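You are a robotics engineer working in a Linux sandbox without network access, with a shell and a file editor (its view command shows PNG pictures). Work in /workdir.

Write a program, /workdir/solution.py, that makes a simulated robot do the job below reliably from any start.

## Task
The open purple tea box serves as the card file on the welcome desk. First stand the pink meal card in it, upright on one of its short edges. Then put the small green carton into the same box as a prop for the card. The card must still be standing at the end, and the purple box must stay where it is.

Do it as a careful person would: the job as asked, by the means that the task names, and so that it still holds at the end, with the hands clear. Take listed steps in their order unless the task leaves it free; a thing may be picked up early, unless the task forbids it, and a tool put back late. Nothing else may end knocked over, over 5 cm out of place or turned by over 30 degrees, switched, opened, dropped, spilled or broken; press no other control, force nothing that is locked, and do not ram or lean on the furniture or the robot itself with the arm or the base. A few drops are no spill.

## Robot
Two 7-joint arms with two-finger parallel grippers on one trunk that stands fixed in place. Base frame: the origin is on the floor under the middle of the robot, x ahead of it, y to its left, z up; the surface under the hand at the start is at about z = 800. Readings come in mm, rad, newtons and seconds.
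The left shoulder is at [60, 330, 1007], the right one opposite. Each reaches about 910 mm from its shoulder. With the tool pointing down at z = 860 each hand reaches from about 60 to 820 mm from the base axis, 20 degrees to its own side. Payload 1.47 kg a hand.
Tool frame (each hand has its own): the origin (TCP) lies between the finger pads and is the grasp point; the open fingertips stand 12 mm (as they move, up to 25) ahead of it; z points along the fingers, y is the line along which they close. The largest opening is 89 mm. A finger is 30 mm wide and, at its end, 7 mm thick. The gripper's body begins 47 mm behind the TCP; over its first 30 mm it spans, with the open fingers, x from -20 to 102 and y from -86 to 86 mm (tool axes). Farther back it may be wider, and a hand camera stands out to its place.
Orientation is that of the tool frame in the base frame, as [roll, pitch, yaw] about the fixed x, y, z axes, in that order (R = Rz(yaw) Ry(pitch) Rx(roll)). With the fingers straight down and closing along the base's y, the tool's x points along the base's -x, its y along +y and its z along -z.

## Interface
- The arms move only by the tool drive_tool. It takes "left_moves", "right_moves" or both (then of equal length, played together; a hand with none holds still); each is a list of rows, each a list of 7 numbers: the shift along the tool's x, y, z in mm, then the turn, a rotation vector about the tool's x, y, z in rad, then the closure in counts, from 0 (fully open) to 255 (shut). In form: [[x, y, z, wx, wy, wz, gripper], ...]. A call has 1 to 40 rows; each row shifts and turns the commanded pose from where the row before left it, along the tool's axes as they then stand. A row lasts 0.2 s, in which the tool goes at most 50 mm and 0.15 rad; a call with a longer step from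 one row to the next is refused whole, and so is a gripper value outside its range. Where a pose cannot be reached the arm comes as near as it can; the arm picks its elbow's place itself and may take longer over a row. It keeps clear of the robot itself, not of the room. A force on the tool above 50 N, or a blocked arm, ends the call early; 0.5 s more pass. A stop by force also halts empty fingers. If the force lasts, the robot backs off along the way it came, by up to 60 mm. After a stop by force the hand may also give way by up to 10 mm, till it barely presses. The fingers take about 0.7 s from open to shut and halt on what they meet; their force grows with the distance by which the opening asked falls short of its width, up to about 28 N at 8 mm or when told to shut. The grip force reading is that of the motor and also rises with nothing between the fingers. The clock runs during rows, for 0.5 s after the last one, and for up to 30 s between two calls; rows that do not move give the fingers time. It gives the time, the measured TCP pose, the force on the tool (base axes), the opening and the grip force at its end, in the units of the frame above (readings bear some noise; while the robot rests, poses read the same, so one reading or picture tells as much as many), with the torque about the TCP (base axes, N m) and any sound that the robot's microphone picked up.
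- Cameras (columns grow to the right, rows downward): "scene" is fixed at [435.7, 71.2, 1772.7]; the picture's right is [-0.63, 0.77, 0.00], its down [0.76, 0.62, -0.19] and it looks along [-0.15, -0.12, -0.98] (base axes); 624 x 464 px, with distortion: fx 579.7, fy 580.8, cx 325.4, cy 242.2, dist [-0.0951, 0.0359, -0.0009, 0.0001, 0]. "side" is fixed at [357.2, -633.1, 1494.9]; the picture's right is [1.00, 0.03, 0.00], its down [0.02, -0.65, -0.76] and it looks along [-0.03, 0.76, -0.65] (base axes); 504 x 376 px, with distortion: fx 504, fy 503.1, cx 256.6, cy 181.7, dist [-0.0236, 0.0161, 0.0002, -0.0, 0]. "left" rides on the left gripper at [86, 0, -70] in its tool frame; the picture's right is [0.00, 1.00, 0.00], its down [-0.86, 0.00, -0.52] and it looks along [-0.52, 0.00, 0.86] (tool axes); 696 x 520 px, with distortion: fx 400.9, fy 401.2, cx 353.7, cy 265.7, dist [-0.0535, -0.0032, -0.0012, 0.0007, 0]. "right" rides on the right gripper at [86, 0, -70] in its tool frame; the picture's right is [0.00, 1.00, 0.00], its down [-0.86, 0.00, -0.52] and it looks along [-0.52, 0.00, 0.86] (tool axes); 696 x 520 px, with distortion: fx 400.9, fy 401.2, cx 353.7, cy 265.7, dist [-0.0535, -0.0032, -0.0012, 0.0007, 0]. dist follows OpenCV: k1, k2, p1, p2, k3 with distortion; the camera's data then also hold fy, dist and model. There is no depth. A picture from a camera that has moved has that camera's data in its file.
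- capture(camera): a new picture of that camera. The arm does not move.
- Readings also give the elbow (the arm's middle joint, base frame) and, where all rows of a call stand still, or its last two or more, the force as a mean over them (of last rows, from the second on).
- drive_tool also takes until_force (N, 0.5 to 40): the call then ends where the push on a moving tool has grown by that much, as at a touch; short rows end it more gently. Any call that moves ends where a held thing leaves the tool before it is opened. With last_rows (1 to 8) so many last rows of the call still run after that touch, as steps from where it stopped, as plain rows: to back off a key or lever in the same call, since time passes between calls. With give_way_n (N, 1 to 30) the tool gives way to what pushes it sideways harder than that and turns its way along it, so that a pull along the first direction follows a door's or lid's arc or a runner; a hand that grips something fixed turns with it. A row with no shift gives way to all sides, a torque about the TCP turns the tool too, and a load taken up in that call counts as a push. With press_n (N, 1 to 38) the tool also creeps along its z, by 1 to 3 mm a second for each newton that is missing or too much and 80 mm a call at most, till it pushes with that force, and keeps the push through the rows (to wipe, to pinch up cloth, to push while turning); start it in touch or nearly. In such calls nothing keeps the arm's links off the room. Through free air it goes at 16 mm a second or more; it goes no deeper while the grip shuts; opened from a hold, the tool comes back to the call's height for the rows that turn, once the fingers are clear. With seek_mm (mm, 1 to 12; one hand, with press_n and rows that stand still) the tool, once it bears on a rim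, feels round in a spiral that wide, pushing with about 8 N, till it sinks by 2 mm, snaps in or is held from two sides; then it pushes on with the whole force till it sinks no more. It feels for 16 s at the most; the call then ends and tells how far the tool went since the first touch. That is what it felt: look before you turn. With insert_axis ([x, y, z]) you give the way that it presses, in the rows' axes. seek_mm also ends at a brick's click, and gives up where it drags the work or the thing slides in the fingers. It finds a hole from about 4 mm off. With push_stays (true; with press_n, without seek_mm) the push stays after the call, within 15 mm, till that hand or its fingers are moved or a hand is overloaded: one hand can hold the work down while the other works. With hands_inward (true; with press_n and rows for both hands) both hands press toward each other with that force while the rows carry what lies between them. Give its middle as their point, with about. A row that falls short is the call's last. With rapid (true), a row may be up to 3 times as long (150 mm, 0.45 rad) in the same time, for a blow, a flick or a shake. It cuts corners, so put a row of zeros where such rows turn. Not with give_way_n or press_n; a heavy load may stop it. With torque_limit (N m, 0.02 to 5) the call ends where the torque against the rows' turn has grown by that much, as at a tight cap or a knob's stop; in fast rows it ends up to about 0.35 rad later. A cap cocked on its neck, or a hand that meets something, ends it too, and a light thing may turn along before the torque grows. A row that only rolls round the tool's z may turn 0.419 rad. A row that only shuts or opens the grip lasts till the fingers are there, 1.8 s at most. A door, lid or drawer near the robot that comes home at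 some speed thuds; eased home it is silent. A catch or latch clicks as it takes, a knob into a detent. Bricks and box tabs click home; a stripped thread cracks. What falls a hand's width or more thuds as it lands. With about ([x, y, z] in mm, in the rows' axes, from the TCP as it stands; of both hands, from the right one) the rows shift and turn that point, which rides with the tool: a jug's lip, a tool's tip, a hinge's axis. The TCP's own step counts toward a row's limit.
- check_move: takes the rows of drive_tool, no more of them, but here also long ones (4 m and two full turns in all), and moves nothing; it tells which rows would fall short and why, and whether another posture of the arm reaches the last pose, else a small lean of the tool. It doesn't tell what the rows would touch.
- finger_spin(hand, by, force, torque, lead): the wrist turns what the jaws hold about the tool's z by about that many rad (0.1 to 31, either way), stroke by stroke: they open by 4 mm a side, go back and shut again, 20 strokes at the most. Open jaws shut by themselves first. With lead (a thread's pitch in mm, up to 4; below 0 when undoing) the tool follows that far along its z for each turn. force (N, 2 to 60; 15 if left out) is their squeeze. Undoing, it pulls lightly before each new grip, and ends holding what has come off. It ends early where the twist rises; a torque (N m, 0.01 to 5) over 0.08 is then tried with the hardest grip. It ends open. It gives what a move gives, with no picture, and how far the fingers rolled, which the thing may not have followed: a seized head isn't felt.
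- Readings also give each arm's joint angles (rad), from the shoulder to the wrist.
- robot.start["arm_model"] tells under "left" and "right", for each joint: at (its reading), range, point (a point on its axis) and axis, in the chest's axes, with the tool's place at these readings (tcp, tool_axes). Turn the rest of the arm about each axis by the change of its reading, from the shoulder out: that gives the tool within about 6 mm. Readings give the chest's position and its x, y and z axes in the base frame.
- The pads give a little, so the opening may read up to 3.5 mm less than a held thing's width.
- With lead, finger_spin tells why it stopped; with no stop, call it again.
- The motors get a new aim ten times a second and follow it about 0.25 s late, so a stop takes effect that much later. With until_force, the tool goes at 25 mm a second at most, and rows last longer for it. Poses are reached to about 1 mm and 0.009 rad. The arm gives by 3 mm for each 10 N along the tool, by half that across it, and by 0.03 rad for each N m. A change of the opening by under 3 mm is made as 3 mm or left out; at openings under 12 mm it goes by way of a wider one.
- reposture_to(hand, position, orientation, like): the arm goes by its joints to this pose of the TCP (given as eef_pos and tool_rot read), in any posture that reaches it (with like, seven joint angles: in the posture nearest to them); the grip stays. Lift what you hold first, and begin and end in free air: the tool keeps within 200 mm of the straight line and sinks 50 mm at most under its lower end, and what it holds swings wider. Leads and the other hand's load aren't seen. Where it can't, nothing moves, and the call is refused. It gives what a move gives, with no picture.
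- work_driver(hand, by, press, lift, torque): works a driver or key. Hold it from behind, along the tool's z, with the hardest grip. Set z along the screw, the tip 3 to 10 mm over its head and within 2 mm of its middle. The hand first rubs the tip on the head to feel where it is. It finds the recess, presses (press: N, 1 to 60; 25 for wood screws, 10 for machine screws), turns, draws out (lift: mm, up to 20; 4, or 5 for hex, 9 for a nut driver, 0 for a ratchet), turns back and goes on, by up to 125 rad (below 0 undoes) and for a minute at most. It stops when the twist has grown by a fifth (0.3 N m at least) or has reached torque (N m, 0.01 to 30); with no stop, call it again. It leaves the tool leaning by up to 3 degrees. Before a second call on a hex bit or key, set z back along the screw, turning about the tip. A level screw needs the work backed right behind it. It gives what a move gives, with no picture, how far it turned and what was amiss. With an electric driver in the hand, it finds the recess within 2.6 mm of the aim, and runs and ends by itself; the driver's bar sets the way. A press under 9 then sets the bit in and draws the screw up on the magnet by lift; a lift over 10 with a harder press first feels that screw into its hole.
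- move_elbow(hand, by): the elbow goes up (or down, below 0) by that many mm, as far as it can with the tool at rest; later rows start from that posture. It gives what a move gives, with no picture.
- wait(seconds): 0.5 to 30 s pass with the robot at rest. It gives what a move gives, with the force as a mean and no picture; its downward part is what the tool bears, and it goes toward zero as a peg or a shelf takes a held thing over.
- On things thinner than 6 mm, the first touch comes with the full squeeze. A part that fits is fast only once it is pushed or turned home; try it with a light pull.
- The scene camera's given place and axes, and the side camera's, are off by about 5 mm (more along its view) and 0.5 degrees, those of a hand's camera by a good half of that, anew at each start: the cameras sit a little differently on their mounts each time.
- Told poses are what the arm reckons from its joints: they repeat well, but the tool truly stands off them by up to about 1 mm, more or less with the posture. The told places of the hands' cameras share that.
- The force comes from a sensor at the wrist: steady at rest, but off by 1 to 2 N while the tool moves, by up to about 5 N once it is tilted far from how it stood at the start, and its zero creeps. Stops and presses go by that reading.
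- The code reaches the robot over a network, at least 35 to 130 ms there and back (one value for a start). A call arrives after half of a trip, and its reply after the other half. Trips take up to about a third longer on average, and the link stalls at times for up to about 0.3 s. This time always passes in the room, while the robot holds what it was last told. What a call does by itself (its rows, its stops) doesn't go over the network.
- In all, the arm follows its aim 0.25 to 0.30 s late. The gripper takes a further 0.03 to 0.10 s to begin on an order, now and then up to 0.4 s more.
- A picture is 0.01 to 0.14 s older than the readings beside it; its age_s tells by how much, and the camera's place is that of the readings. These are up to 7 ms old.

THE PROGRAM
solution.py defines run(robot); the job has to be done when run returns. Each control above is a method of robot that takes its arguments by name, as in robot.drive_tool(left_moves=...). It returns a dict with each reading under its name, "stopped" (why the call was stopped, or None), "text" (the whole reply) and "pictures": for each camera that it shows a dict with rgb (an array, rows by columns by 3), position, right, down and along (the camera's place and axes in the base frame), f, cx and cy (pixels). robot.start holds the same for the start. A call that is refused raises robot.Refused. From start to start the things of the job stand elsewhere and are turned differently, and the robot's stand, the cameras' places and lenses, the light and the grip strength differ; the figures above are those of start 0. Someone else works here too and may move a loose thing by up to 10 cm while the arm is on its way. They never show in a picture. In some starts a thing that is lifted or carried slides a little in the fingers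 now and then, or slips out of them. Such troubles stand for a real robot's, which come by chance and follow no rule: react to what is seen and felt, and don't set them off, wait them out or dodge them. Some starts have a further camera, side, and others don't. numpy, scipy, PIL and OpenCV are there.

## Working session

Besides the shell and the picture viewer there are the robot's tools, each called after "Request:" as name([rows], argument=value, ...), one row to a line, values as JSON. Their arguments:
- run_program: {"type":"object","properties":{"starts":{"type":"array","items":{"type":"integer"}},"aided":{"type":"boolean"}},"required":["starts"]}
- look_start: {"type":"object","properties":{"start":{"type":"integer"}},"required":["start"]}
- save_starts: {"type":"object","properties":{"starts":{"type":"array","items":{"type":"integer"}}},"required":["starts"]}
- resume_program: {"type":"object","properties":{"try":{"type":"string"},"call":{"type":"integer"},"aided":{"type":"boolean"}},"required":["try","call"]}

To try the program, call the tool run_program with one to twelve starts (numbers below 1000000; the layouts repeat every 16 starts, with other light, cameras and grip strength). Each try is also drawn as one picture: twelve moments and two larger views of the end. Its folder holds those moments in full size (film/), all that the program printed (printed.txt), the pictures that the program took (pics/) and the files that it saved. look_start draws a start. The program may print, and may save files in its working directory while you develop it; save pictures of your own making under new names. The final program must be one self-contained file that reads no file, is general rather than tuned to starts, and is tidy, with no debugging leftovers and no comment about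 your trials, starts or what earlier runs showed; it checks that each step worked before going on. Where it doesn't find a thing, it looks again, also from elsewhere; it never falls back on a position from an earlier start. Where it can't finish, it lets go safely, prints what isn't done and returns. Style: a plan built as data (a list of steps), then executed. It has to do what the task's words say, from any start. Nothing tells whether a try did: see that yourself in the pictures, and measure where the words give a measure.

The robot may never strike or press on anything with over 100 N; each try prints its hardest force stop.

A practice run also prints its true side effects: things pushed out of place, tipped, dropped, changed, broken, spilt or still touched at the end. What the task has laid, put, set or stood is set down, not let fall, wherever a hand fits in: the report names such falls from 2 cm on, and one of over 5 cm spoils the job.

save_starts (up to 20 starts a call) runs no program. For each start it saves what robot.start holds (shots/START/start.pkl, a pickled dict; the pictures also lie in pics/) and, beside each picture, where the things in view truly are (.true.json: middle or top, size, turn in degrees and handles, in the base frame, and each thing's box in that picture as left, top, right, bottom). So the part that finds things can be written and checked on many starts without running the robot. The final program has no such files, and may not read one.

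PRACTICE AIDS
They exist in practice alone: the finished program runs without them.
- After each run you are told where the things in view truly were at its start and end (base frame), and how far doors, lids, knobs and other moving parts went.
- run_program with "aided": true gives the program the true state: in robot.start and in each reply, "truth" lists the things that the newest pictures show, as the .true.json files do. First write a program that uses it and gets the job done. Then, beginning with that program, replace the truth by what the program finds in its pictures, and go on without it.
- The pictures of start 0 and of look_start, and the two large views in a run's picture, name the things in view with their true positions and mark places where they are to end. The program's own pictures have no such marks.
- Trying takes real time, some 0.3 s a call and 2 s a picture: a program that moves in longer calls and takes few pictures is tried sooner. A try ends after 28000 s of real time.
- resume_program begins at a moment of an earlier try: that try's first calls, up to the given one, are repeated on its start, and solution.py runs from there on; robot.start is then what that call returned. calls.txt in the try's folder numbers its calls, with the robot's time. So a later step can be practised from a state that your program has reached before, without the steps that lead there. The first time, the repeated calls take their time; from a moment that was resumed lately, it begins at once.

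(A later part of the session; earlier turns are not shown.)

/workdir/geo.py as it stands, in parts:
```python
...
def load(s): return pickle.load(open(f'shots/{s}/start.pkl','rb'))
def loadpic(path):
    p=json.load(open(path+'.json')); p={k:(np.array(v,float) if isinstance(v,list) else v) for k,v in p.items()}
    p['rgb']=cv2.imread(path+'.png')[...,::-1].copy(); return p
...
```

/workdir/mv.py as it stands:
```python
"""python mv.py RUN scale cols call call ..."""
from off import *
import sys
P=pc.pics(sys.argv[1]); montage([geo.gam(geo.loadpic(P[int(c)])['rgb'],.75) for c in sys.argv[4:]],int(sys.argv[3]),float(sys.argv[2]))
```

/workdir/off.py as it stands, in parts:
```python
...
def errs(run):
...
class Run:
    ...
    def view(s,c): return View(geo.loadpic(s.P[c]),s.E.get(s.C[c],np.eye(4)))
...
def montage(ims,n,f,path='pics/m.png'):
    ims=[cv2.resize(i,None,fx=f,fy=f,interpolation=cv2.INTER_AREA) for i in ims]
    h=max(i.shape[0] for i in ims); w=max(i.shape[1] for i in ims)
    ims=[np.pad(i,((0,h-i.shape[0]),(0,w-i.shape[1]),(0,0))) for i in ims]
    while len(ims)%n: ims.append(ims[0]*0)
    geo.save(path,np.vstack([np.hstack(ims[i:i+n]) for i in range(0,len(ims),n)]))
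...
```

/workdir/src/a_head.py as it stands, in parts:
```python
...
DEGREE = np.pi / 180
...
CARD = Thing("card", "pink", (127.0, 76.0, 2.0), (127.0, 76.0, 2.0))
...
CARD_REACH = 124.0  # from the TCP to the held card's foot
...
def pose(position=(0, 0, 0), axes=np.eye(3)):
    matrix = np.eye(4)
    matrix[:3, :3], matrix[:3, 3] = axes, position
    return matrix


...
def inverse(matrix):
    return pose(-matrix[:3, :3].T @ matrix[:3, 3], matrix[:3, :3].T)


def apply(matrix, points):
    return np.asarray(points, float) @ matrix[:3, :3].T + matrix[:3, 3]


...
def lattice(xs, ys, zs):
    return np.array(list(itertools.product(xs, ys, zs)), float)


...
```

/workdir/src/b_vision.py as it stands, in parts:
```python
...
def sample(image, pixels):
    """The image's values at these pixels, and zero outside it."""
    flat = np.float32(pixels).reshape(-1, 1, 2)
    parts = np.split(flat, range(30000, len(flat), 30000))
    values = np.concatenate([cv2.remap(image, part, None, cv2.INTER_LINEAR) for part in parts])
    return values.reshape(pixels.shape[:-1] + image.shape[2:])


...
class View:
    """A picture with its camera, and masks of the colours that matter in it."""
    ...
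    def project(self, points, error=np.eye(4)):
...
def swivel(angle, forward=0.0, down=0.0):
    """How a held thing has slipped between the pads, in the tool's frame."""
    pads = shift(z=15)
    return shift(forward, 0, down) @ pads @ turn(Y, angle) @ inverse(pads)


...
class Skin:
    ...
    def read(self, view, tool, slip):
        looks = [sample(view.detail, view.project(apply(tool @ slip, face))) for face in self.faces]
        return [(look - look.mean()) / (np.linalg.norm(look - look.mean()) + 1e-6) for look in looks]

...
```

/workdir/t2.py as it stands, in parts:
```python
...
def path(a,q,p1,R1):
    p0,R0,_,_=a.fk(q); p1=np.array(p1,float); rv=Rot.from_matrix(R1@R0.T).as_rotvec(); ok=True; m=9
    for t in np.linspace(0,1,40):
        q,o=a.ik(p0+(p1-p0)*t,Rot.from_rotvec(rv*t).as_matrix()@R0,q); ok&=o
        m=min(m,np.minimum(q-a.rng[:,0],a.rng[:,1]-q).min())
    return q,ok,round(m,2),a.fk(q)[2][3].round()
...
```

View /workdir/runs/036_start31/film.png

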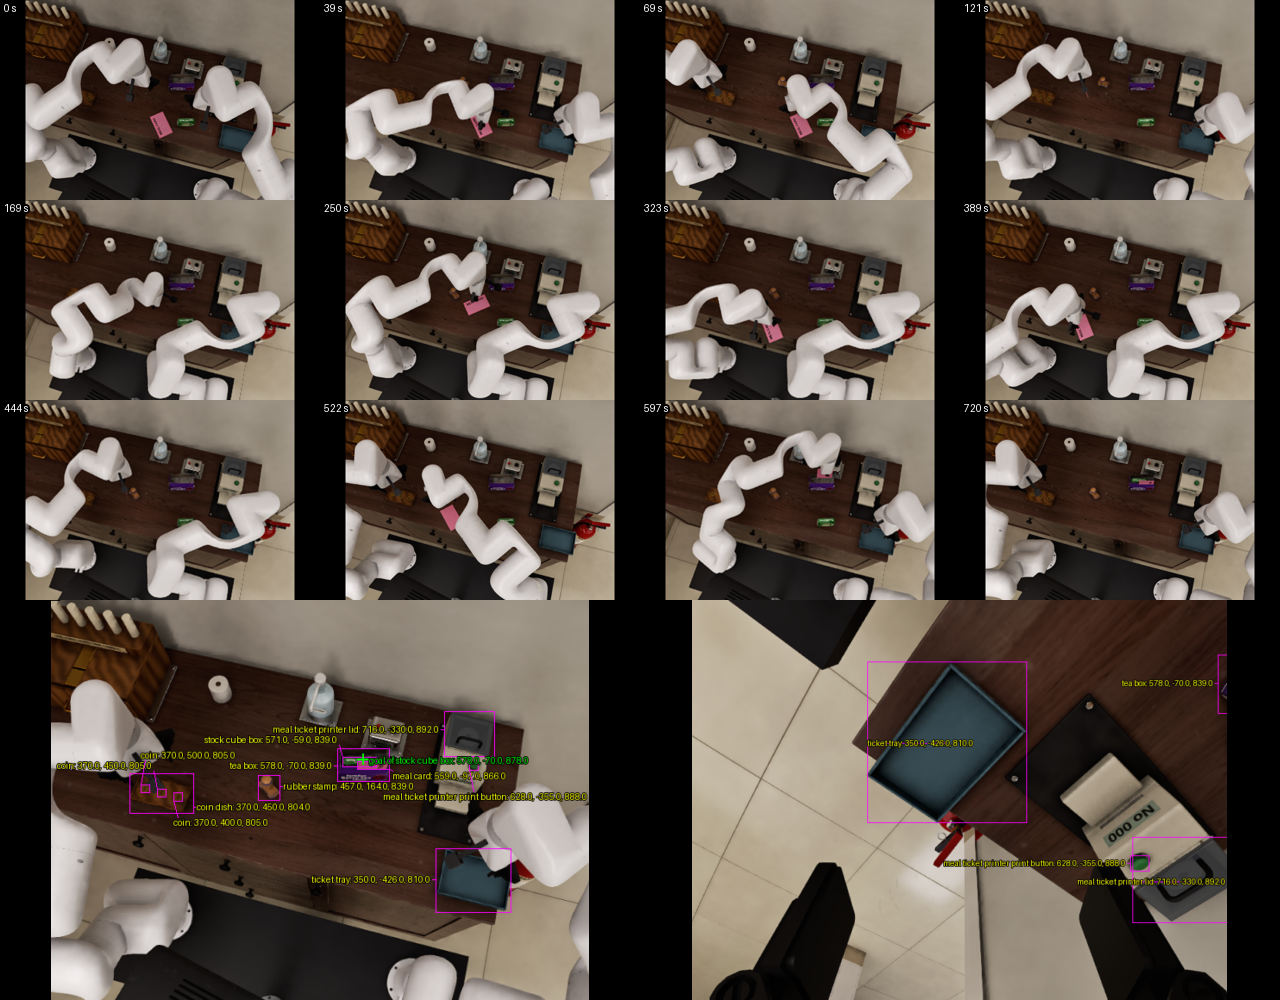

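```bash
cd /workdir && sed -n '/STEP stand the card in the box call 124/,/STEP pick up the card call 272/p' runs/036_start31/debug.txt | grep -v "      fit" | cut -c1-170 | head -90
```

```text
STEP stand the card in the box call 124 real 336
  best_seat left [-0.8  0.  -1.   0. ] (0.7s)
    126 l 34  t 126.4 [516.3, 24.5, 1033.3] w 0.0 F [0.3, 0.1, -0.4] el 1290 stopped in row 21 (left hand): the held thing left the tool
TROUBLE the card has slipped out of the left hand
STEP bring the card within grasp call 126 real 355
    128 l 19  t 130.9 [329.5, 359.8, 1119.1] w 88.8 F [0.4, -0.3, -0.4] el 1226 
    130 r 10  t 133.6 [518.1, -49.3, 1041.6] w 88.8 F [0.1, -0.3, 0.0] el 1219 
    131 capture {'camera': 'right'}
    133 r 39  t 142.2 [537.6, -121.1, 1042.3] w 88.8 F [-0.2, -0.1, -0.1] el 1286 
    134 capture {'camera': 'right'}
  confirm box [578.6 -69.2 839. ] [  0.    0.  -74.6]  (0.0s)
  inspect_box None inside False  carton  (40.1s)
  best_seat left [ 8.2  0.  -1.   0. ] (0.9s)
  best_seat right [ 8.2  0.  -1.   0. ] (0.8s)
    135 capture {'camera': 'scene'}
    136 capture {'camera': 'side'}
  search card [544.3  80.6 801. ] (6.4s)
    138 r 14  t 147.8 [330.8, -360.3, 1121.3] w 88.8 F [-0.2, 0.0, -0.3] el 1178 
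    140 l 10  t 151.2 [536.3, 70.0, 1025.4] w 88.8 F [0.2, -0.1, -0.5] el 1277 
    141 capture {'camera': 'left'}
    143 l 13  t 155.3 [541.8, 79.5, 1025.1] w 88.8 F [0.1, 0.2, -0.3] el 1274 
    144 capture {'camera': 'left'}
  locate card [525.6  73.7 836.5] [  0.1  35.8 -93.3]  (37.4s)
    145 capture {'camera': 'scene'}
    146 capture {'camera': 'side'}
    148 l 9  t 160.8 [507.2, 41.1, 1006.0] w 24.8 F [1.1, -0.1, -0.4] el 1282 
    150 l 3  t 162.0 [507.8, 41.5, 912.9] w 24.8 F [-0.1, 0.2, -0.5] el 1271 
    151 capture {'camera': 'left'}
  confirm card [525.6  73.7 836.5] [  1.5  35.8 -93.3]  (0.0s)
    153 l 3  t 163.3 [507.8, 41.1, 864.6] w 24.8 F [0.0, -0.1, -0.2] el 1260 
    154 l 7 {'until_force': 3} t 165.3 [508.1, 40.2, 849.4] w 24.8 F [0.2, 0.2, -0.4] el 1255 stopped in row 7 (left hand): TOUCH
    155 l 17 {'press_n': 8} t 169.2 [445.8, 34.1, 825.1] w 24.8 F [1.4, -0.1, 2.2] el 1271 
    156 l 3  t 170.4 [445.6, 34.4, 854.2] w 24.8 F [0.1, 0.0, -0.5] el 1279 
  slide_card left 25.0 [507.7  40.7 850.5] [180.   0. -90.] way [-59.6  -6.6   0. ] swing 0 cost 1.8 (31.3s)
    158 l 7  t 172.5 [445.7, 33.9, 1004.0] w 24.8 F [0.8, -0.2, -0.7] el 1298 
    160 l 1  t 173.4 [462.6, 51.9, 1024.4] w 88.3 F [0.5, -0.6, -0.3] el 1298 
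    161 capture {'camera': 'left'}
    163 l 2  t 174.5 [505.6, 72.1, 1024.1] w 88.3 F [0.2, 0.2, -0.3] el 1289 
    164 capture {'camera': 'left'}
    166 l 13  t 177.8 [517.0, 84.6, 1024.9] w 88.3 F [0.4, 0.0, -0.3] el 1285 
    167 capture {'camera': 'left'}
  locate card [501.6  86.8 810.5] [ -0.5  -9.5 101.4]  (22.4s)
    168 capture {'camera': 'scene'}
    169 capture {'camera': 'side'}
    171 l 13  t 184.5 [494.5, 42.9, 1005.5] w 25.6 F [0.2, 0.1, -0.5] el 1286 
    173 l 3  t 185.8 [494.6, 43.3, 911.7] w 25.6 F [0.2, 0.0, -0.3] el 1275 
    174 capture {'camera': 'left'}
  confirm card [501.3  86.9 810.6] [ -0.5  -9.5 101.5]  (0.0s)
    176 l 4  t 187.3 [494.3, 42.4, 846.4] w 25.6 F [0.3, 0.4, -0.2] el 1261 
    177 l 6 {'until_force': 3} t 189.0 [494.4, 43.2, 832.3] w 25.6 F [0.0, 0.4, 0.6] el 1257 stopped in row 6 (left hand): TOUCH
    178 l 17 {'press_n': 8} t 193.0 [438.9, 22.7, 829.5] w 25.6 F [3.3, 1.8, 8.7] el 1273 
    179 l 3  t 194.2 [434.7, 23.0, 854.4] w 25.2 F [0.1, 0.3, -0.2] el 1281 
  slide_card left 25.0 [494.1  43.1 832.7] [180.   0. -90.] way [-56.9 -18.9   0. ] swing 0 cost 2.1 (37.2s)
    181 l 7  t 196.2 [434.2, 22.9, 1004.7] w 25.2 F [0.6, -0.1, -0.3] el 1299 
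    183 l 1  t 197.0 [445.2, 51.4, 1025.0] w 88.8 F [0.6, -0.4, 0.0] el 1300 
    184 capture {'camera': 'left'}
    186 l 13  t 200.4 [459.8, 77.5, 1025.2] w 88.8 F [0.3, 0.0, 0.0] el 1301 
    187 capture {'camera': 'left'}
  locate card [443.3  77.3 810.9] [ -4.7  -6.  126.6]  (18.3s)
    188 capture {'camera': 'scene'}
    189 capture {'camera': 'side'}
    191 l 25  t 209.1 [455.9, 34.8, 1005.3] w 24.4 F [0.4, 0.0, -0.2] el 1297 
    193 l 3  t 210.3 [455.3, 34.4, 911.9] w 24.4 F [0.6, -0.1, -0.1] el 1289 
    194 capture {'camera': 'left'}
  confirm card [442.6  76.8 810.9] [ -4.6  -6.  126.4]  (0.0s)
    196 l 4  t 211.8 [455.0, 34.9, 848.0] w 24.4 F [0.3, 0.4, -0.4] el 1277 
    197 l 7 {'until_force': 3} t 213.7 [455.0, 34.4, 831.8] w 24.4 F [0.5, 0.2, 0.3] el 1273 stopped in row 7 (left hand): TOUCH
    198 l 17 {'press_n': 8} t 217.7 [455.4, -26.6, 825.2] w 24.8 F [-0.5, 4.0, 6.5] el 1255 
    199 l 3  t 218.9 [453.5, -27.9, 851.2] w 24.4 F [0.3, -0.1, -0.4] el 1263 
  slide_card left 25.0 [455.3  34.4 833.8] [180.   0. 180.] way [ -1.4 -60.    0. ] swing 0 cost 1.4 (44.5s)
    201 l 7  t 220.9 [453.7, -26.9, 1006.0] w 24.4 F [0.5, 0.4, -0.5] el 1285 
    203 l 2  t 222.5 [428.6, 16.6, 1024.8] w 88.8 F [0.6, 0.3, -0.6] el 1299 
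    204 capture {'camera': 'left'}
    206 l 2  t 223.8 [424.0, 77.7, 1025.1] w 88.8 F [0.3, 0.2, -0.4] el 1304 
    207 capture {'camera': 'left'}
    209 l 13  t 227.1 [440.6, 61.8, 1025.3] w 88.8 F [0.2, 0.2, -0.4] el 1302 
    210 capture {'camera': 'left'}
  locate card [439.9  73.7 808.8] [  6.3   5.3 -51.3]  (26.4s)
    211 capture {'camera': 'scene'}
    212 capture {'camera': 'side'}
    214 l 13  t 233.6 [453.5, 31.0, 1004.7] w 24.8 F [0.5, 0.6, -0.5] el 1296 
    216 l 3  t 234.8 [454.3, 31.3, 911.5] w 24.8 F [0.5, 0.1, -0.3] el 1289 
    217 capture {'camera': 'left'}
  confirm card [439.5  73.6 808.8] [  6.3   5.3 -51.4]  (0.0s)
    219 l 4  t 236.5 [454.4, 31.3, 845.7] w 24.8 F [0.7, -0.2, -0.2] el 1278 
    220 l 6 {'until_force': 3} t 238.2 [454.3, 30.5, 831.3] w 24.8 F [0.0, 0.6, 0.9] el 1274 stopped in row 6 (left hand): TOUCH
    221 l 17 {'press_n': 8} t 242.2 [443.4, -28.1, 826.8] w 25.6 F [1.3, 3.0, 7.0] el 1262 
    222 l 3  t 243.4 [441.8, -28.8, 853.1] w 24.8 F [1.0, 0.3, 0.2] el 1269 
  slide_card left 25.0 [453.6  31.2 832. ] [180.   0. 180.] way [-11.9 -58.8   0. ] swing 0 cost 1.4 (36.6s)
    224 l 7  t 245.4 [441.4, -28.3, 1004.3] w 24.8 F [0.7, 0.1, -0.3] el 1288 
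```

```bash
cd /workdir && python mv.py 036_start31 0.55 3 141 144 164 184 207 210
```

```text
(no output)
```

View /workdir/pics/m.png

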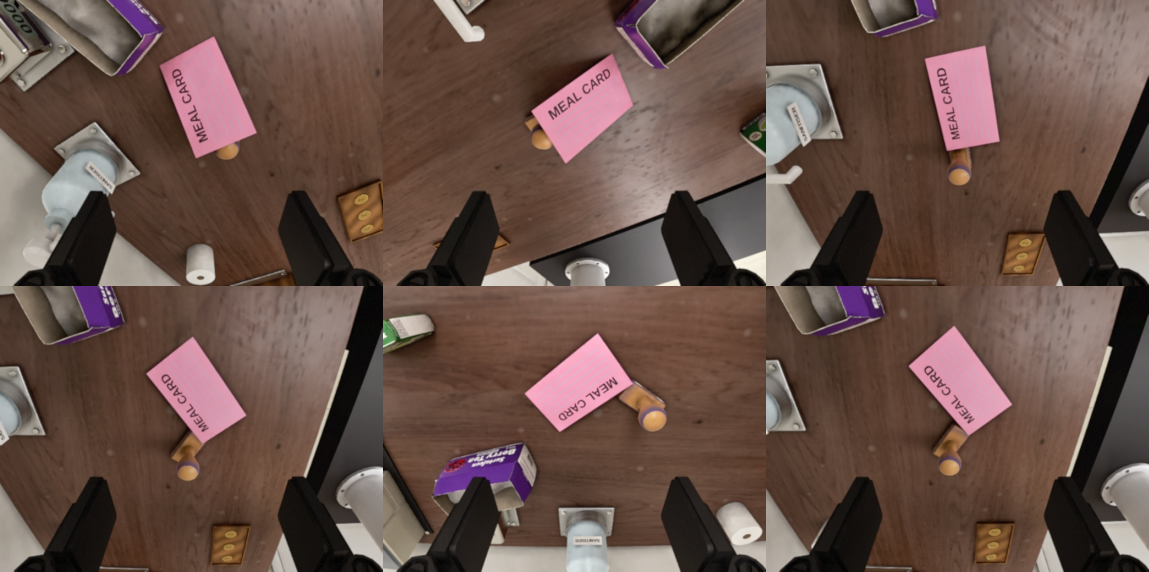

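```bash
cd /workdir && sed -n '/STEP stand the card in the box/,/STEP check the card/p' runs/036_start27/debug.txt | cut -c1-190 | head -44; echo ------28; sed -n '/STEP pick up the carton/,$p' runs/036_start28/debug.txt | grep -v "capture\|fit card\|fit box" | cut -c1-190 | grep -n "STEP\|TROUBLE\|carton\|TOUCH\|slip\|left the\|free"; echo -----30; grep -B3 -A3 "50 N\|above" runs/036_start30/debug.txt | cut -c1-220
```

```text
STEP stand the card in the box call 123 real 316
  best_seat left [6.  3.1 1.  3.1] (0.7s)
    125 l 30  t 123.4 [595.6, 42.7, 1024.8] w 2.4 F [0.4, 0.2, -0.1] el 1257 
    126 capture {'camera': 'left'}
      fit box [605.3  30.1 839. ] [   0.     0.  -104.3] [[207.0, 69.0, 0.0]] True
  confirm box [605.3  30.1 839. ] [   0.     0.  -104.3]  (0.0s)
  card_slip [4.3 0.  0.6] [  0.  -16.8   0. ]  (0.0s)
    128 l 3  t 124.9 [594.2, 37.9, 1025.0] w 2.4 F [0.4, 0.0, 0.1] el 1240 
    129 l 30 {'until_force': 2} t 127.7 [589.6, 41.8, 999.2] w 2.4 F [0.3, -0.3, -0.2] el 1244 stopped in row 11 (left hand): TOUCH
TROUBLE the card did not come down on the box's floor
    131 l 2  t 128.8 [589.6, 41.7, 1025.5] w 2.4 F [0.1, -0.3, -0.6] el 1245 
STEP bring the card within grasp call 131 real 362
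STEP pick up the card call 131 real 362
STEP stand the card in the box call 131 real 362
  best_seat left [ 7.   0.  -1.   3.1] (0.8s)
    133 l 25  t 135.3 [591.4, 24.6, 1026.1] w 2.4 F [0.3, 0.1, -0.4] el 1236 
    134 capture {'camera': 'left'}
      fit box [605.2  30.6 839. ] [   0.    0. -104.] [[216.0, 72.0, 0.0]] True
  confirm box [605.2  30.6 839. ] [   0.    0. -104.]  (0.0s)
  card_slip [1.6 0.  0.1] [ 0. -6.  0.]  (0.0s)
    136 l 1  t 136.3 [589.9, 25.9, 1026.1] w 2.4 F [-0.8, -0.5, 0.2] el 1241 
    137 l 30 {'until_force': 2} t 143.1 [573.5, 21.9, 941.1] w 2.4 F [-0.1, 0.4, 0.6] el 1238 stopped in row 30 (left hand): TOUCH
    138 l 2  t 144.3 [573.5, 22.0, 941.1] w 19.9 F [-0.1, 0.1, 0.2] el 1238 
    140 l 6  t 146.2 [569.7, 27.7, 990.2] w 19.9 F [0.4, 0.1, 0.1] el 1250 
STEP check the card call 140 real 432
------28
1:STEP pick up the carton call 165 real 482
4:  locate carton [ 518.9 -242.3  836. ] [  0.    0.  -39.9]  (15.7s)
7:      fit carton [ 519.2 -242.   836. ] [  0.   0. -40.] [[87.0, 30.0, 33.0], [117.0, 15.0, 60.0], [144.0, 15.0, 0.0]] True
8:  confirm carton [ 519.2 -242.   836. ] [  0.   0. -40.]  (0.0s)
14:    185 r 10  t 197.2 [496.8, -223.2, 1032.1] w 20.0 F [0.1, -0.2, 0.5] el 1302 stopped in row 10 (right hand): the held thing left the tool
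15:TROUBLE the carton has slipped out of the right hand
16:STEP check the card call 185 real 532
20:  inspect_box foot [ 19.4 -19.1 -37. ] lean [-0.1 -6.2] inside False  carton  (15.0s)
21:STEP pick up the carton call 191 real 547
23:  search carton [ 457.9 -269.5  836. ] (13.5s)
26:  locate carton [ 453.5 -268.2  812. ] [ 90.    0.  -27.8]  (27.2s)
29:      fit carton [ 453.9 -268.8  812. ] [ 90.    0.  -27.7] [[105.0, 15.0, 63.0], [105.0, 15.0, 54.0], [87.0, 0.0, 63.0]] True
30:  confirm carton [ 453.9 -268.8  812. ] [ 90.    0.  -27.7]  (0.0s)
37:  free_spot [391.9 -79.9 874.7] [180.  45.  45.] (0.1s)
40:    223 r 14 {'until_force': 2} t 239.1 [392.3, -81.0, 875.3] w 70.8 F [0.2, -0.3, 0.4] el 1221 stopped in row 13 (right hand): TOUCH
46:  locate carton [375.9 -96.7 844. ] [-121.4   90.     0. ]  (20.9s)
49:      fit carton [374.2 -96.9 844. ] [-118.4   90.     0. ] [[72.0, 0.0, 3.0], [135.0, 9.0, 0.0], [132.0, 6.0, 0.0]] True
50:  confirm carton [374.2 -96.9 844. ] [-118.4   90.     0. ]  (0.0s)
52:    242 r 7 {'until_force': 2} t 256.1 [364.7, -78.4, 911.5] w 40.5 F [0.5, -0.3, 0.3] el 1304 stopped in row 6 (right hand): TOUCH
53:TROUBLE the fingers met something on their way round the carton
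55:STEP check the card call 244 real 698
59:  inspect_box foot [ 19.5 -19.  -37.2] lean [-0.  -6.3] inside False  carton  (13.3s)
60:STEP pick up the carton call 250 real 712
63:      fit carton [381.8 -92.2 844. ] [-135.5   90.     0. ] [[54.0, 0.0, 0.0], [120.0, 15.0, 42.0]] False
66:  locate carton [381.8 -91.  844. ] [-135.4   90.     0. ]  (31.6s)
69:      fit carton [381.9 -90.8 844. ] [-135.   90.    0.] [[114.0, 12.0, 36.0], [99.0, 15.0, 0.0], [153.0, 15.0, 0.0]] True
70:  confirm carton [381.9 -90.8 844. ] [-135.   90.    0.]  (0.0s)
76:    276 r 10  t 288.8 [366.4, -75.6, 957.3] w 20.0 F [0.3, -0.1, 0.3] el 1286 stopped in row 4 (right hand): the held thing left the tool
77:TROUBLE the carton has slipped out of the right hand
79:STEP check the card call 278 real 776
83:  inspect_box foot [ 19.5 -18.6 -37.4] lean [-0.  -6.5] inside False  carton  (13.3s)
84:STEP pick up the carton call 284 real 790
86:  search carton [385.  -91.2 836. ] (11.5s)
89:  locate carton [372.7 -85.4 844. ] [-133.9   90.     0. ]  (26.2s)
92:      fit carton [372.9 -83.7 844. ] [-134.4   90.     0. ] [[120.0, 15.0, 33.0], [66.0, 9.0, 0.0], [156.0, 12.0, 0.0]] True
93:  confirm carton [372.9 -83.7 844. ] [-134.4   90.     0. ]  (0.1s)
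100:  take_carton right 0 (38.5s)
101:STEP put the carton in the box call 310 real 855
104:  slip None  (0.7s)
105:TROUBLE the carton has shifted too far in the fingers
106:  free_spot [381.8 -68.9 901.4] [180.   0.  90.] (0.1s)
109:    320 r 14 {'until_force': 2} t 331.6 [381.7, -69.0, 919.0] w 23.7 F [0.2, 0.2, -0.5] el 1220 stopped in row 8 (right hand): TOUCH
112:STEP check the card call 323 real 901
117:  inspect_box foot [ 19.1 -19.2 -36.9] lean [ 0.  -6.2] inside False  carton  (17.4s)
118:STEP pick up the carton call 331 real 918
121:      fit carton [380.9 -78.  844. ] [-90.5  90.    0. ] [[36.0, 0.0, 0.0], [138.0, 0.0, 33.0]] False
124:  locate carton [381.2 -78.5 844. ] [-91.1  90.    0. ]  (29.3s)
128:      fit carton [381.  -78.7 844. ] [-90.4  90.    0. ] [[96.0, 15.0, 0.0], [54.0, 0.0, 48.0], [153.0, 12.0, 0.0]] True
129:  confirm carton [381.  -78.7 844. ] [-90.4  90.    0. ]  (0.0s)
136:  take_carton left 1 (47.0s)
137:STEP put the carton in the box call 359 real 995
140:  slip [-0.8  0.   1.3] [0.  1.7 0. ]  (0.7s)
143:  slip [-0.9  0.   1.1] [0.  1.6 0. ]  (0.8s)
145:    368 l 22 {'until_force': 2} t 389.0 [573.1, -44.9, 905.7] w 23.7 F [-0.2, 0.2, 1.0] el 1170 stopped in row 22 (left hand): TOUCH
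148:STEP check the result call 371 real 1055
154:  inspect_box foot [ 19.7 -17.  -36.1] lean [-0.2 -7.5] inside True  carton  (29.5s)
155:STEP take the hands away call 381 real 1084
-----30
    101 l 5  t 89.1 [402.0, 138.4, 828.5] w 88.8 F [0.0, 0.0, 0.0] el 1254 
    102 l 7 {'until_force': 3} t 90.9 [401.8, 138.5, 814.8] w 88.8 F [0.1, -0.3, 0.5] el 1253 stopped in row 6 (left hand): TOUCH
    103 l 37 {'press_n': 6} t 98.9 [325.2, 185.2, 814.2] w 89.2 F [2.1, -0.4, 5.9] el 1286 
    104 l 3  t 99.6 [324.5, 186.2, 815.0] w 88.8 F [0.2, 1.0, -0.4] el 1286 stopped in row 1 (left hand): the force on the tool passed its limit at 50 N (the readings are from after the stop)
  slide_card left 88.8 [401.9 138.8 814.5] [-180.     0.  -141.7] way [-75.5  46.2   0. ] swing 86 cost 1.6 (61.1s)
    106 l 8  t 102.6 [324.2, 185.4, 1003.6] w 88.8 F [-0.1, 0.0, -0.2] el 1247 
    108 l 2  t 103.8 [338.9, 177.3, 1024.1] w 88.8 F [0.2, 0.0, -0.1] el 1261 
```

```bash
cd /workdir && python mv.py 036_start27 0.8 2 126 134 && cat src/a_head.py src/b_vision.py src/c_hand.py > solution.py && cat >> solution.py <<'EOF'
import pickle
def run(robot):
    st=pickle.load(open('/workdir/shots/15/start.pkl','rb')) if False else None
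    r=robot.wait(seconds=.5)
    def show(t,r): print(t,r['clock'],r['stopped'],[ (r[h+'_eef_pos'],r[h+'_elbow'],r[h+'_joint angles']) for h in ('left','right')]); print('   ',r['text'][:200].replace('\n',' | '))
    show('now',r)
    for h in ('right','left','right'):
        try: show(h,robot.move_elbow(hand=h,by=300))
        except robot.Refused as e: print('refused',e)
    robot.capture(camera='scene')
EOF
```

```text
(no output)
```

Request:
resume_program(try="036_start31", call=138)

```text
start 31: the program ran to its end; ended at 152 s after 5 calls; force stops 0; side effects: none; picture: runs/037_start31/film.png
truly, at the start (base frame, mm): meal card middle [330.0, -22.0, 801.0], turned 40.0 degrees; stock cube box middle [366.0, -145.0, 836.0], turned 107.0 degrees; tea box middle [578.0, -70.0, 839.0], turned -75.0 degrees; rubber stamp middle [530.0, 134.0, 839.0], turned -90.0 degrees; sanitiser pump middle [714.0, 90.0, 964.0], slid to -0.0 (shut 0.0, open 13.0); meal ticket printer print button middle [628.0, -355.0, 888.0], slid to -0.0 (shut 0.0, open 4.0); ticket tray middle [350.0, -426.0, 810.0], turned -90.0 degrees
truly, at the end (base frame, mm): meal card middle [525.0, 74.0, 837.0], turned -93.0 degrees; stock cube box middle [366.0, -145.0, 836.0], turned 107.0 degrees; tea box middle [578.0, -70.0, 839.0], turned -75.0 degrees; coin middle [370.0, 400.0, 805.0], turned 90.0 degrees; ticket tray middle [350.0, -426.0, 810.0], turned -90.0 degrees; coin middle [370.0, 450.0, 805.0], turned 90.0 degrees; coin dish middle [370.0, 450.0, 804.0], turned -90.0 degrees; coin middle [370.0, 500.0, 805.0], turned 90.0 degrees; meal ticket printer print button middle [628.0, -355.0, 888.0], slid to -0.0 (shut 0.0, open 4.0); rubber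 stamp middle [530.0, 134.0, 839.0], turned -90.0 degrees; meal ticket printer lid middle [716.0, -330.0, 892.0], turned to -0.0 degrees (shut 0.0, open 100.0)
truly, parts that move: sanitiser pump slides from 0 (shut) to 13 (open) mm: -0 at the start, -0 to -0 on the way, -0 at the end; meal ticket printer print button slides from 0 (shut) to 4 (open) mm: -0 at the start, -0 to -0 on the way, -0 at the end; meal ticket printer lid turns from 0 (shut) to 100 (open) degrees: -0 at the start, -0 to -0 on the way, -0 at the end; guest counter reset button slides from 0 (shut) to 4 (open) mm: -0 at the start, -0 to -0 on the way, -0 at the end; guest counter count button slides from 0 (shut) to 4 (open) mm: -0 at the start, -0 to -0 on the way, -0 at the end; top welcome desk drawer slides from 0 (shut) to 468 (open) mm: 0 at the start, 0 to 0 on the way, 0 at the end
now 148.8 None [([329.5, 359.6, 1119.2], [-41.9, 503.9, 1225.9], [0.904, -0.89, -0.541, 2.159, -0.424, 1.775, -1.817]), ([330.9, -360.4, 1121.3], [82.1, -86.9, 1178.0], [1.609, 1.1, -2.512, 2.11, 0.609, 1.969, 3.06])]
    clock: 148.8 | left_eef_pos: [329.5, 359.6, 1119.2] | left_tool_rot: [-3.14, 0.004, -2.267] | left_ft_force: [0.5, 0.3, -0.3] | left_mean force: [0.49, 0.33, -0.22] | left_wrist_torque: [-0.04, 0.07, 0.01] | left
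right 149.7 None [([329.4, 359.6, 1119.2], [-41.9, 503.9, 1225.9], [0.904, -0.89, -0.541, 2.159, -0.424, 1.775, -1.817]), ([330.9, -360.4, 1121.4], [82.1, -86.9, 1178.0], [1.609, 1.1, -2.512, 2.11, 0.609, 1.969, 3.06])]
    clock: 149.7 | left_eef_pos: [329.4, 359.6, 1119.2] | left_tool_rot: [-3.14, 0.004, -2.267] | left_ft_force: [0.4, 0.3, -0.2] | left_wrist_torque: [-0.05, 0.06, 0.01] | left_width: 88.8 | left_grasp_force: 0.0 | le
left 151.0 None [([329.8, 359.2, 1119.9], [-79.8, 392.0, 1262.1], [0.33, -0.712, -0.264, 2.18, -0.173, 1.653, -2.154]), ([330.9, -360.5, 1121.3], [82.1, -86.9, 1178.0], [1.609, 1.1, -2.512, 2.11, 0.609, 1.969, 3.06])]
    clock: 151.0 | left_eef_pos: [329.8, 359.2, 1119.9] | left_tool_rot: [-3.141, 0.002, -2.267] | left_ft_force: [0.5, 0.0, -0.2] | left_wrist_torque: [0.0, 0.05, 0.01] | left_width: 88.8 | left_grasp_force: 0.0 | lef
right 151.9 None [([329.7, 359.5, 1119.8], [-81.1, 393.1, 1261.8], [0.332, -0.714, -0.265, 2.182, -0.175, 1.653, -2.154]), ([330.9, -360.4, 1121.4], [82.1, -86.9, 1178.0], [1.609, 1.1, -2.512, 2.11, 0.609, 1.969, 3.058])]
    clock: 151.9 | left_eef_pos: [329.7, 359.5, 1119.8] | left_tool_rot: [-3.14, 0.004, -2.267] | left_ft_force: [0.4, 0.2, -0.2] | left_wrist_torque: [-0.03, 0.05, 0.01] | left_width: 88.8 | left_grasp_force: 0.1 | le
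```

View /workdir/pics/m.png

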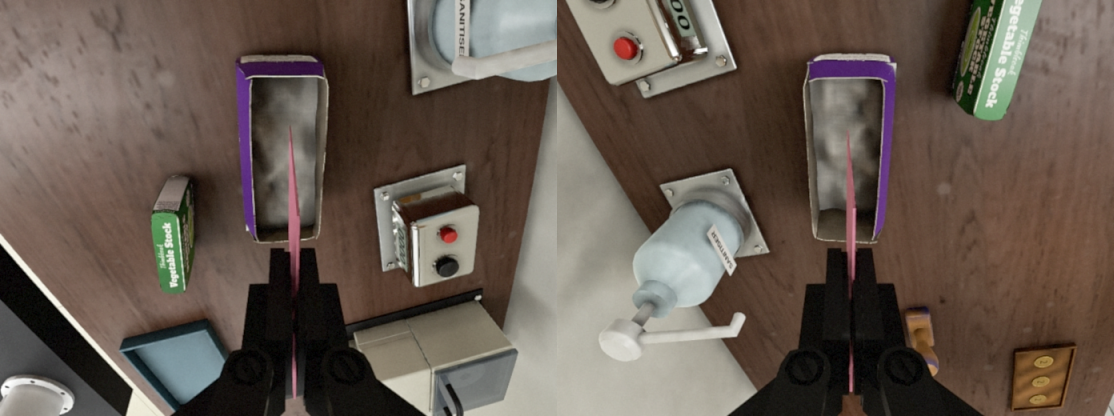

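```bash
cd /workdir && cat > /tmp/m.py <<'EOF'
import sys,pickle; sys.path.insert(0,'/workdir')
from off import *
ims=[]
for s in range(16):
    st=pickle.load(open(f'shots/{s}/start.pkl','rb')); v=View(st['pictures']['scene']); im=geo.gam(st['pictures']['scene']['rgb'],.75).copy()
    for y in (470,-470):
        for z,c in ((800,(0,255,0)),(1120,(255,255,0))): cv2.circle(im,tuple(np.int32(v.project(np.array([300.,y,z])))),9,c,2)
    ims.append(im)
    if s==0: print(np.round(st['arm_model']['right']['range'],2).tolist())
montage(ims,4,.5)
EOF
python /tmp/m.py; cat > t12.py <<'EOF'
from off import *
import glob,os
def profile(view,tool):
    magenta = view.rgb @ np.float32((1, -2, 1))
    around_corner = lattice([CARD.size[1] / 2], np.arange(-4.5, 4.6, 0.5), CARD_REACH + np.arange(-19.5, 20))
    out=[]
    for angle in np.arange(-25, 25, 0.25) * DEGREE:
        values = sample(magenta, view.project(apply(tool @ swivel(angle), around_corner))).reshape(-1, 40)
        line = values[4:-4] - (values[:-8] + values[8:]) / 2
        out.append((line[:,:20].mean(1),line[:,20:].mean(1)))
    return np.array(out)
if __name__=='__main__':
  for run in sorted(os.path.basename(p) for p in glob.glob('runs/021_*')+glob.glob('runs/027_*')+glob.glob('runs/036*')):
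    L=open(f'runs/{run}/debug.txt').read().split('\n'); R=None
    for i,l in enumerate(L):
        m=re.match(r"\s+(\d+) capture \{'camera': '(left|right)'",l)
        if m: c=int(m[1])
        if l.startswith('  card_slip'):
            R=R or Run(run); v=R.view(c); raw=View(geo.loadpic(R.P[c])).camera
            tool=raw@inverse(pose((86,0,-70),np.column_stack([(0,1,0),(-.857,0,-.515),(-.515,0,.857)])))
            p=profile(v,tool); A=np.arange(-25,25,.25); res=[]
            for k in (1,2,3):
                s=(p[:,0]-k*np.abs(p[:,1]) if k>1 else p[:,0]-p[:,1]).max(1); res+=[(float(A[s.argmax()]),round(float(s.max())))]
            print(run,c,l.split(']')[1][:22],res, np.round((p[::12,0]).max(1)).astype(int) if 'start27' in run else '')
EOF
python t12.py
```

```text
[[-3.05, 3.05], [-2.02, 2.06], [-3.05, 3.05], [-0.05, 3.16], [-3.05, 3.05], [-1.66, 3.11], [-3.05, 3.05]]
021_start1 145  [0.  0.3 0.  [(0.25, 55), (0.5, 52), (0.5, 50)] 
021_start2 145  [ 0.  -5.5  0.  [(-5.5, 26), (-5.5, 25), (-5.25, 24)] 
021_start4 144  [ 0.  -2.7  0.  [(-3.0, 46), (-2.75, 43), (-2.5, 42)] 
021_start5 184  [ 0.  -3.5  0.  [(-3.5, 29), (-3.0, 27), (-2.75, 26)] 
027_start6 144  [ 0.  -0.2  0.  [(-0.25, 40), (0.0, 38), (0.25, 37)] 
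027_start7 181  [0.  0.8 0.  [(0.75, 39), (1.0, 38), (1.25, 37)] 
027_start8 145  [ 0. -4.  0. [(-4.0, 45), (-3.75, 43), (-3.75, 41)] 
027_start9 186  [0.  0.5 0.  [(0.0, 30), (0.25, 28), (0.5, 28)] 
036_start16 145  [ 0.  -0.5  0.  [(0.25, 23), (0.5, 21), (0.75, 20)] 
036_start19 146  [ 0.  -0.5  0.  [(-0.25, 38), (-0.25, 36), (0.0, 35)] 
036_start26 147  [0.  2.3 0.  [(2.25, 25), (2.5, 24), (2.75, 23)] 
036_start27 126  [  0.  -16.8   0.  [(-16.5, 35), (-13.25, 24), (-13.25, 24)] [42 55 64 70 70 59 43 13  1  1  0  1  1  1  0  1  0]
036_start27 134  [ 0. -6.  0. [(-6.25, 32), (-6.25, 30), (-6.0, 29)] [23 30 42 52 59 49 38  4  1  1  1  1  1  1  1  0  1]
036_start28 148  [0.  0.8 0.  [(0.75, 27), (1.0, 27), (1.0, 27)] 
036_start30 157  [ 0.  -0.2  0.  [(-0.25, 31), (0.0, 28), (0.0, 26)] 
036_start31 558  [0.  0.3 0.  [(0.25, 23), (0.5, 22), (0.5, 21)] 
```

View /workdir/pics/m.png

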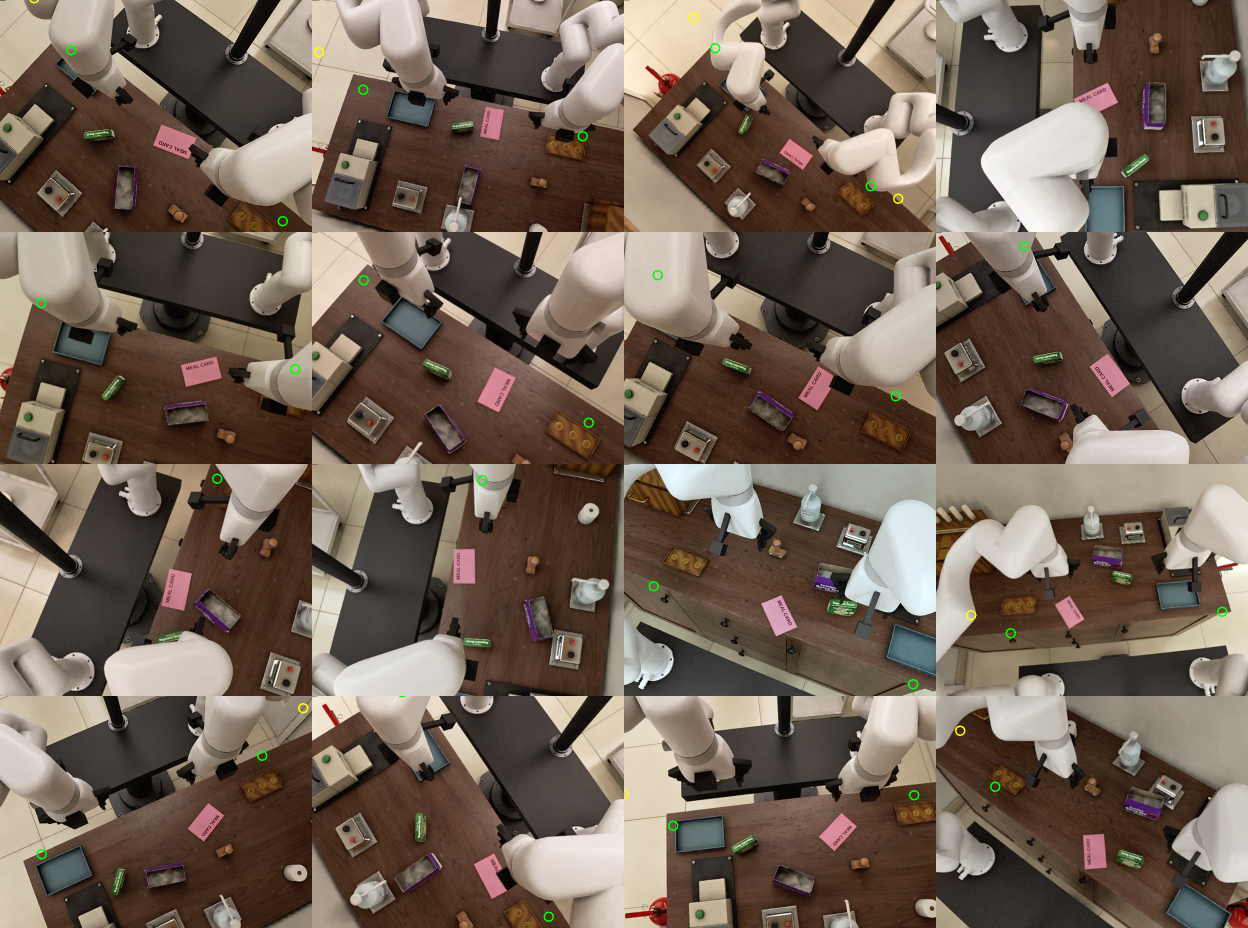

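```bash
cd /workdir && sed -i 's/s=(p\[:,0\]-k\*np.abs(p\[:,1\]) if k>1 else p\[:,0\]-p\[:,1\]).max(1)/s=(p[:,0].max(1)-k*p[:,1].max(1)) if k>1 else (p[:,0]-p[:,1]).max(1)/; s/for k in (1,2,3)/for k in (1,1.5,2)/' t12.py && python t12.py | cut -c1-100
cat > t13.py <<'EOF'
from off import *
import glob,os,pickle
base={'028':'027_start6','029':'027_start6','032':'027_start6','033':'027_start6','034':'027_start7','035':'027_start7'}
cases=[]
for run in sorted(os.path.basename(p) for p in glob.glob('runs/021_*')+glob.glob('runs/02[789]_*')+glob.glob('runs/03[45]*')+glob.glob('runs/036_start28')):
    R=Run(run)
    if run[:3] in base: R.E=errs(base[run[:3]])
    L=open(f'runs/{run}/debug.txt').read().split('\n'); seen=[]; n=0
    for i,l in enumerate(L):
        m=re.match(r"\s+(\d+) capture \{'camera': '(left|right)'",l)
        if m: seen.append(int(m[1]))
        m=re.match(r"  locate carton \[(.*?)\] \[(.*?)\] (TRUE \[(.*?)\])?",l)
        if m:
            loc=pose(np.fromstring(m[1],sep=' '),Rotation.from_euler('xyz',np.fromstring(m[2],sep=' '),degrees=True).as_matrix())
            tr=np.fromstring(m[4],sep=',') if m[4] else None
            if run[:3]=='035' and seen[-1]>330: continue
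            if tr is None and loc[2,3]<840: continue
            nxt=[int(x[1]) for x in (re.match(r"\s+(\d+) capture \{'camera': '(left|right)'",k) for k in L[i:i+14]) if x][:1]
            isconf=any(k.startswith('      fit carton') for k in L[i:i+14])
            cs=seen[-2:]+(nxt if isconf else [])
            cases.append((run,cs,[(geo.loadpic(R.P[c]),R.E.get(R.C[c],np.eye(4))) for c in cs],loc,tr))
pickle.dump(cases,open('/tmp/cartons.pkl','wb')); print(len(cases),[(c[0],c[1],int(c[3][2,3])) for c in cases if c[3][2,3]>840])
EOF
python t13.py
```

```text
021_start1 145  [0.  0.3 0.  [(0.25, 55), (0.5, 53), (0.5, 52)] 
021_start2 145  [ 0.  -5.5  0.  [(-5.5, 26), (-5.5, 25), (-5.5, 24)] 
021_start4 144  [ 0.  -2.7  0.  [(-3.0, 46), (-2.75, 44), (-2.75, 43)] 
021_start5 184  [ 0.  -3.5  0.  [(-3.5, 29), (-3.25, 28), (-3.0, 27)] 
027_start6 144  [ 0.  -0.2  0.  [(-0.25, 40), (0.0, 39), (0.0, 38)] 
027_start7 181  [0.  0.8 0.  [(0.75, 39), (1.0, 38), (1.0, 38)] 
027_start8 145  [ 0. -4.  0. [(-4.0, 45), (-3.75, 43), (-3.75, 42)] 
027_start9 186  [0.  0.5 0.  [(0.0, 30), (0.25, 29), (0.25, 28)] 
036_start16 145  [ 0.  -0.5  0.  [(0.25, 23), (0.5, 22), (0.5, 21)] 
036_start19 146  [ 0.  -0.5  0.  [(-0.25, 38), (-0.25, 37), (-0.25, 36)] 
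036_start26 147  [0.  2.3 0.  [(2.25, 25), (2.5, 23), (2.5, 23)] 
036_start27 126  [  0.  -16.8   0.  [(-16.5, 35), (-5.25, 23), (-5.0, 23)] [42 55 64 70 70 59 43 13 
036_start27 134  [ 0. -6.  0. [(-6.25, 32), (-6.25, 30), (-6.25, 29)] [23 30 42 52 59 49 38  4  1  1
036_start28 148  [0.  0.8 0.  [(0.75, 27), (0.75, 26), (1.0, 26)] 
036_start30 157  [ 0.  -0.2  0.  [(-0.25, 31), (0.0, 29), (0.0, 28)] 
036_start31 558  [0.  0.3 0.  [(0.25, 23), (0.5, 22), (0.5, 22)] 
39 [('028_start6', [217, 220, 227], 844), ('029_start6', [309, 312, 317], 844), ('029_start6', [330, 333, 338], 844), ('034_start7', [268, 271, 279], 844), ('034_start7', [292, 295, 300], 844), ('034_start7', [313, 316, 321], 844), ('034_start7', [334, 337, 342], 844), ('034_start7', [355, 358, 363], 844), ('034_start7', [376, 379, 384], 844), ('034_start7', [397, 400, 405], 844), ('034_start7', [419, 422, 427], 844), ('035_start7', [298, 301, 306], 844), ('036_start28', [231, 234, 239], 844), ('036_start28', [259, 262, 267], 844), ('036_start28', [293, 296, 301], 844), ('036_start28', [340, 343, 350], 844)]
```

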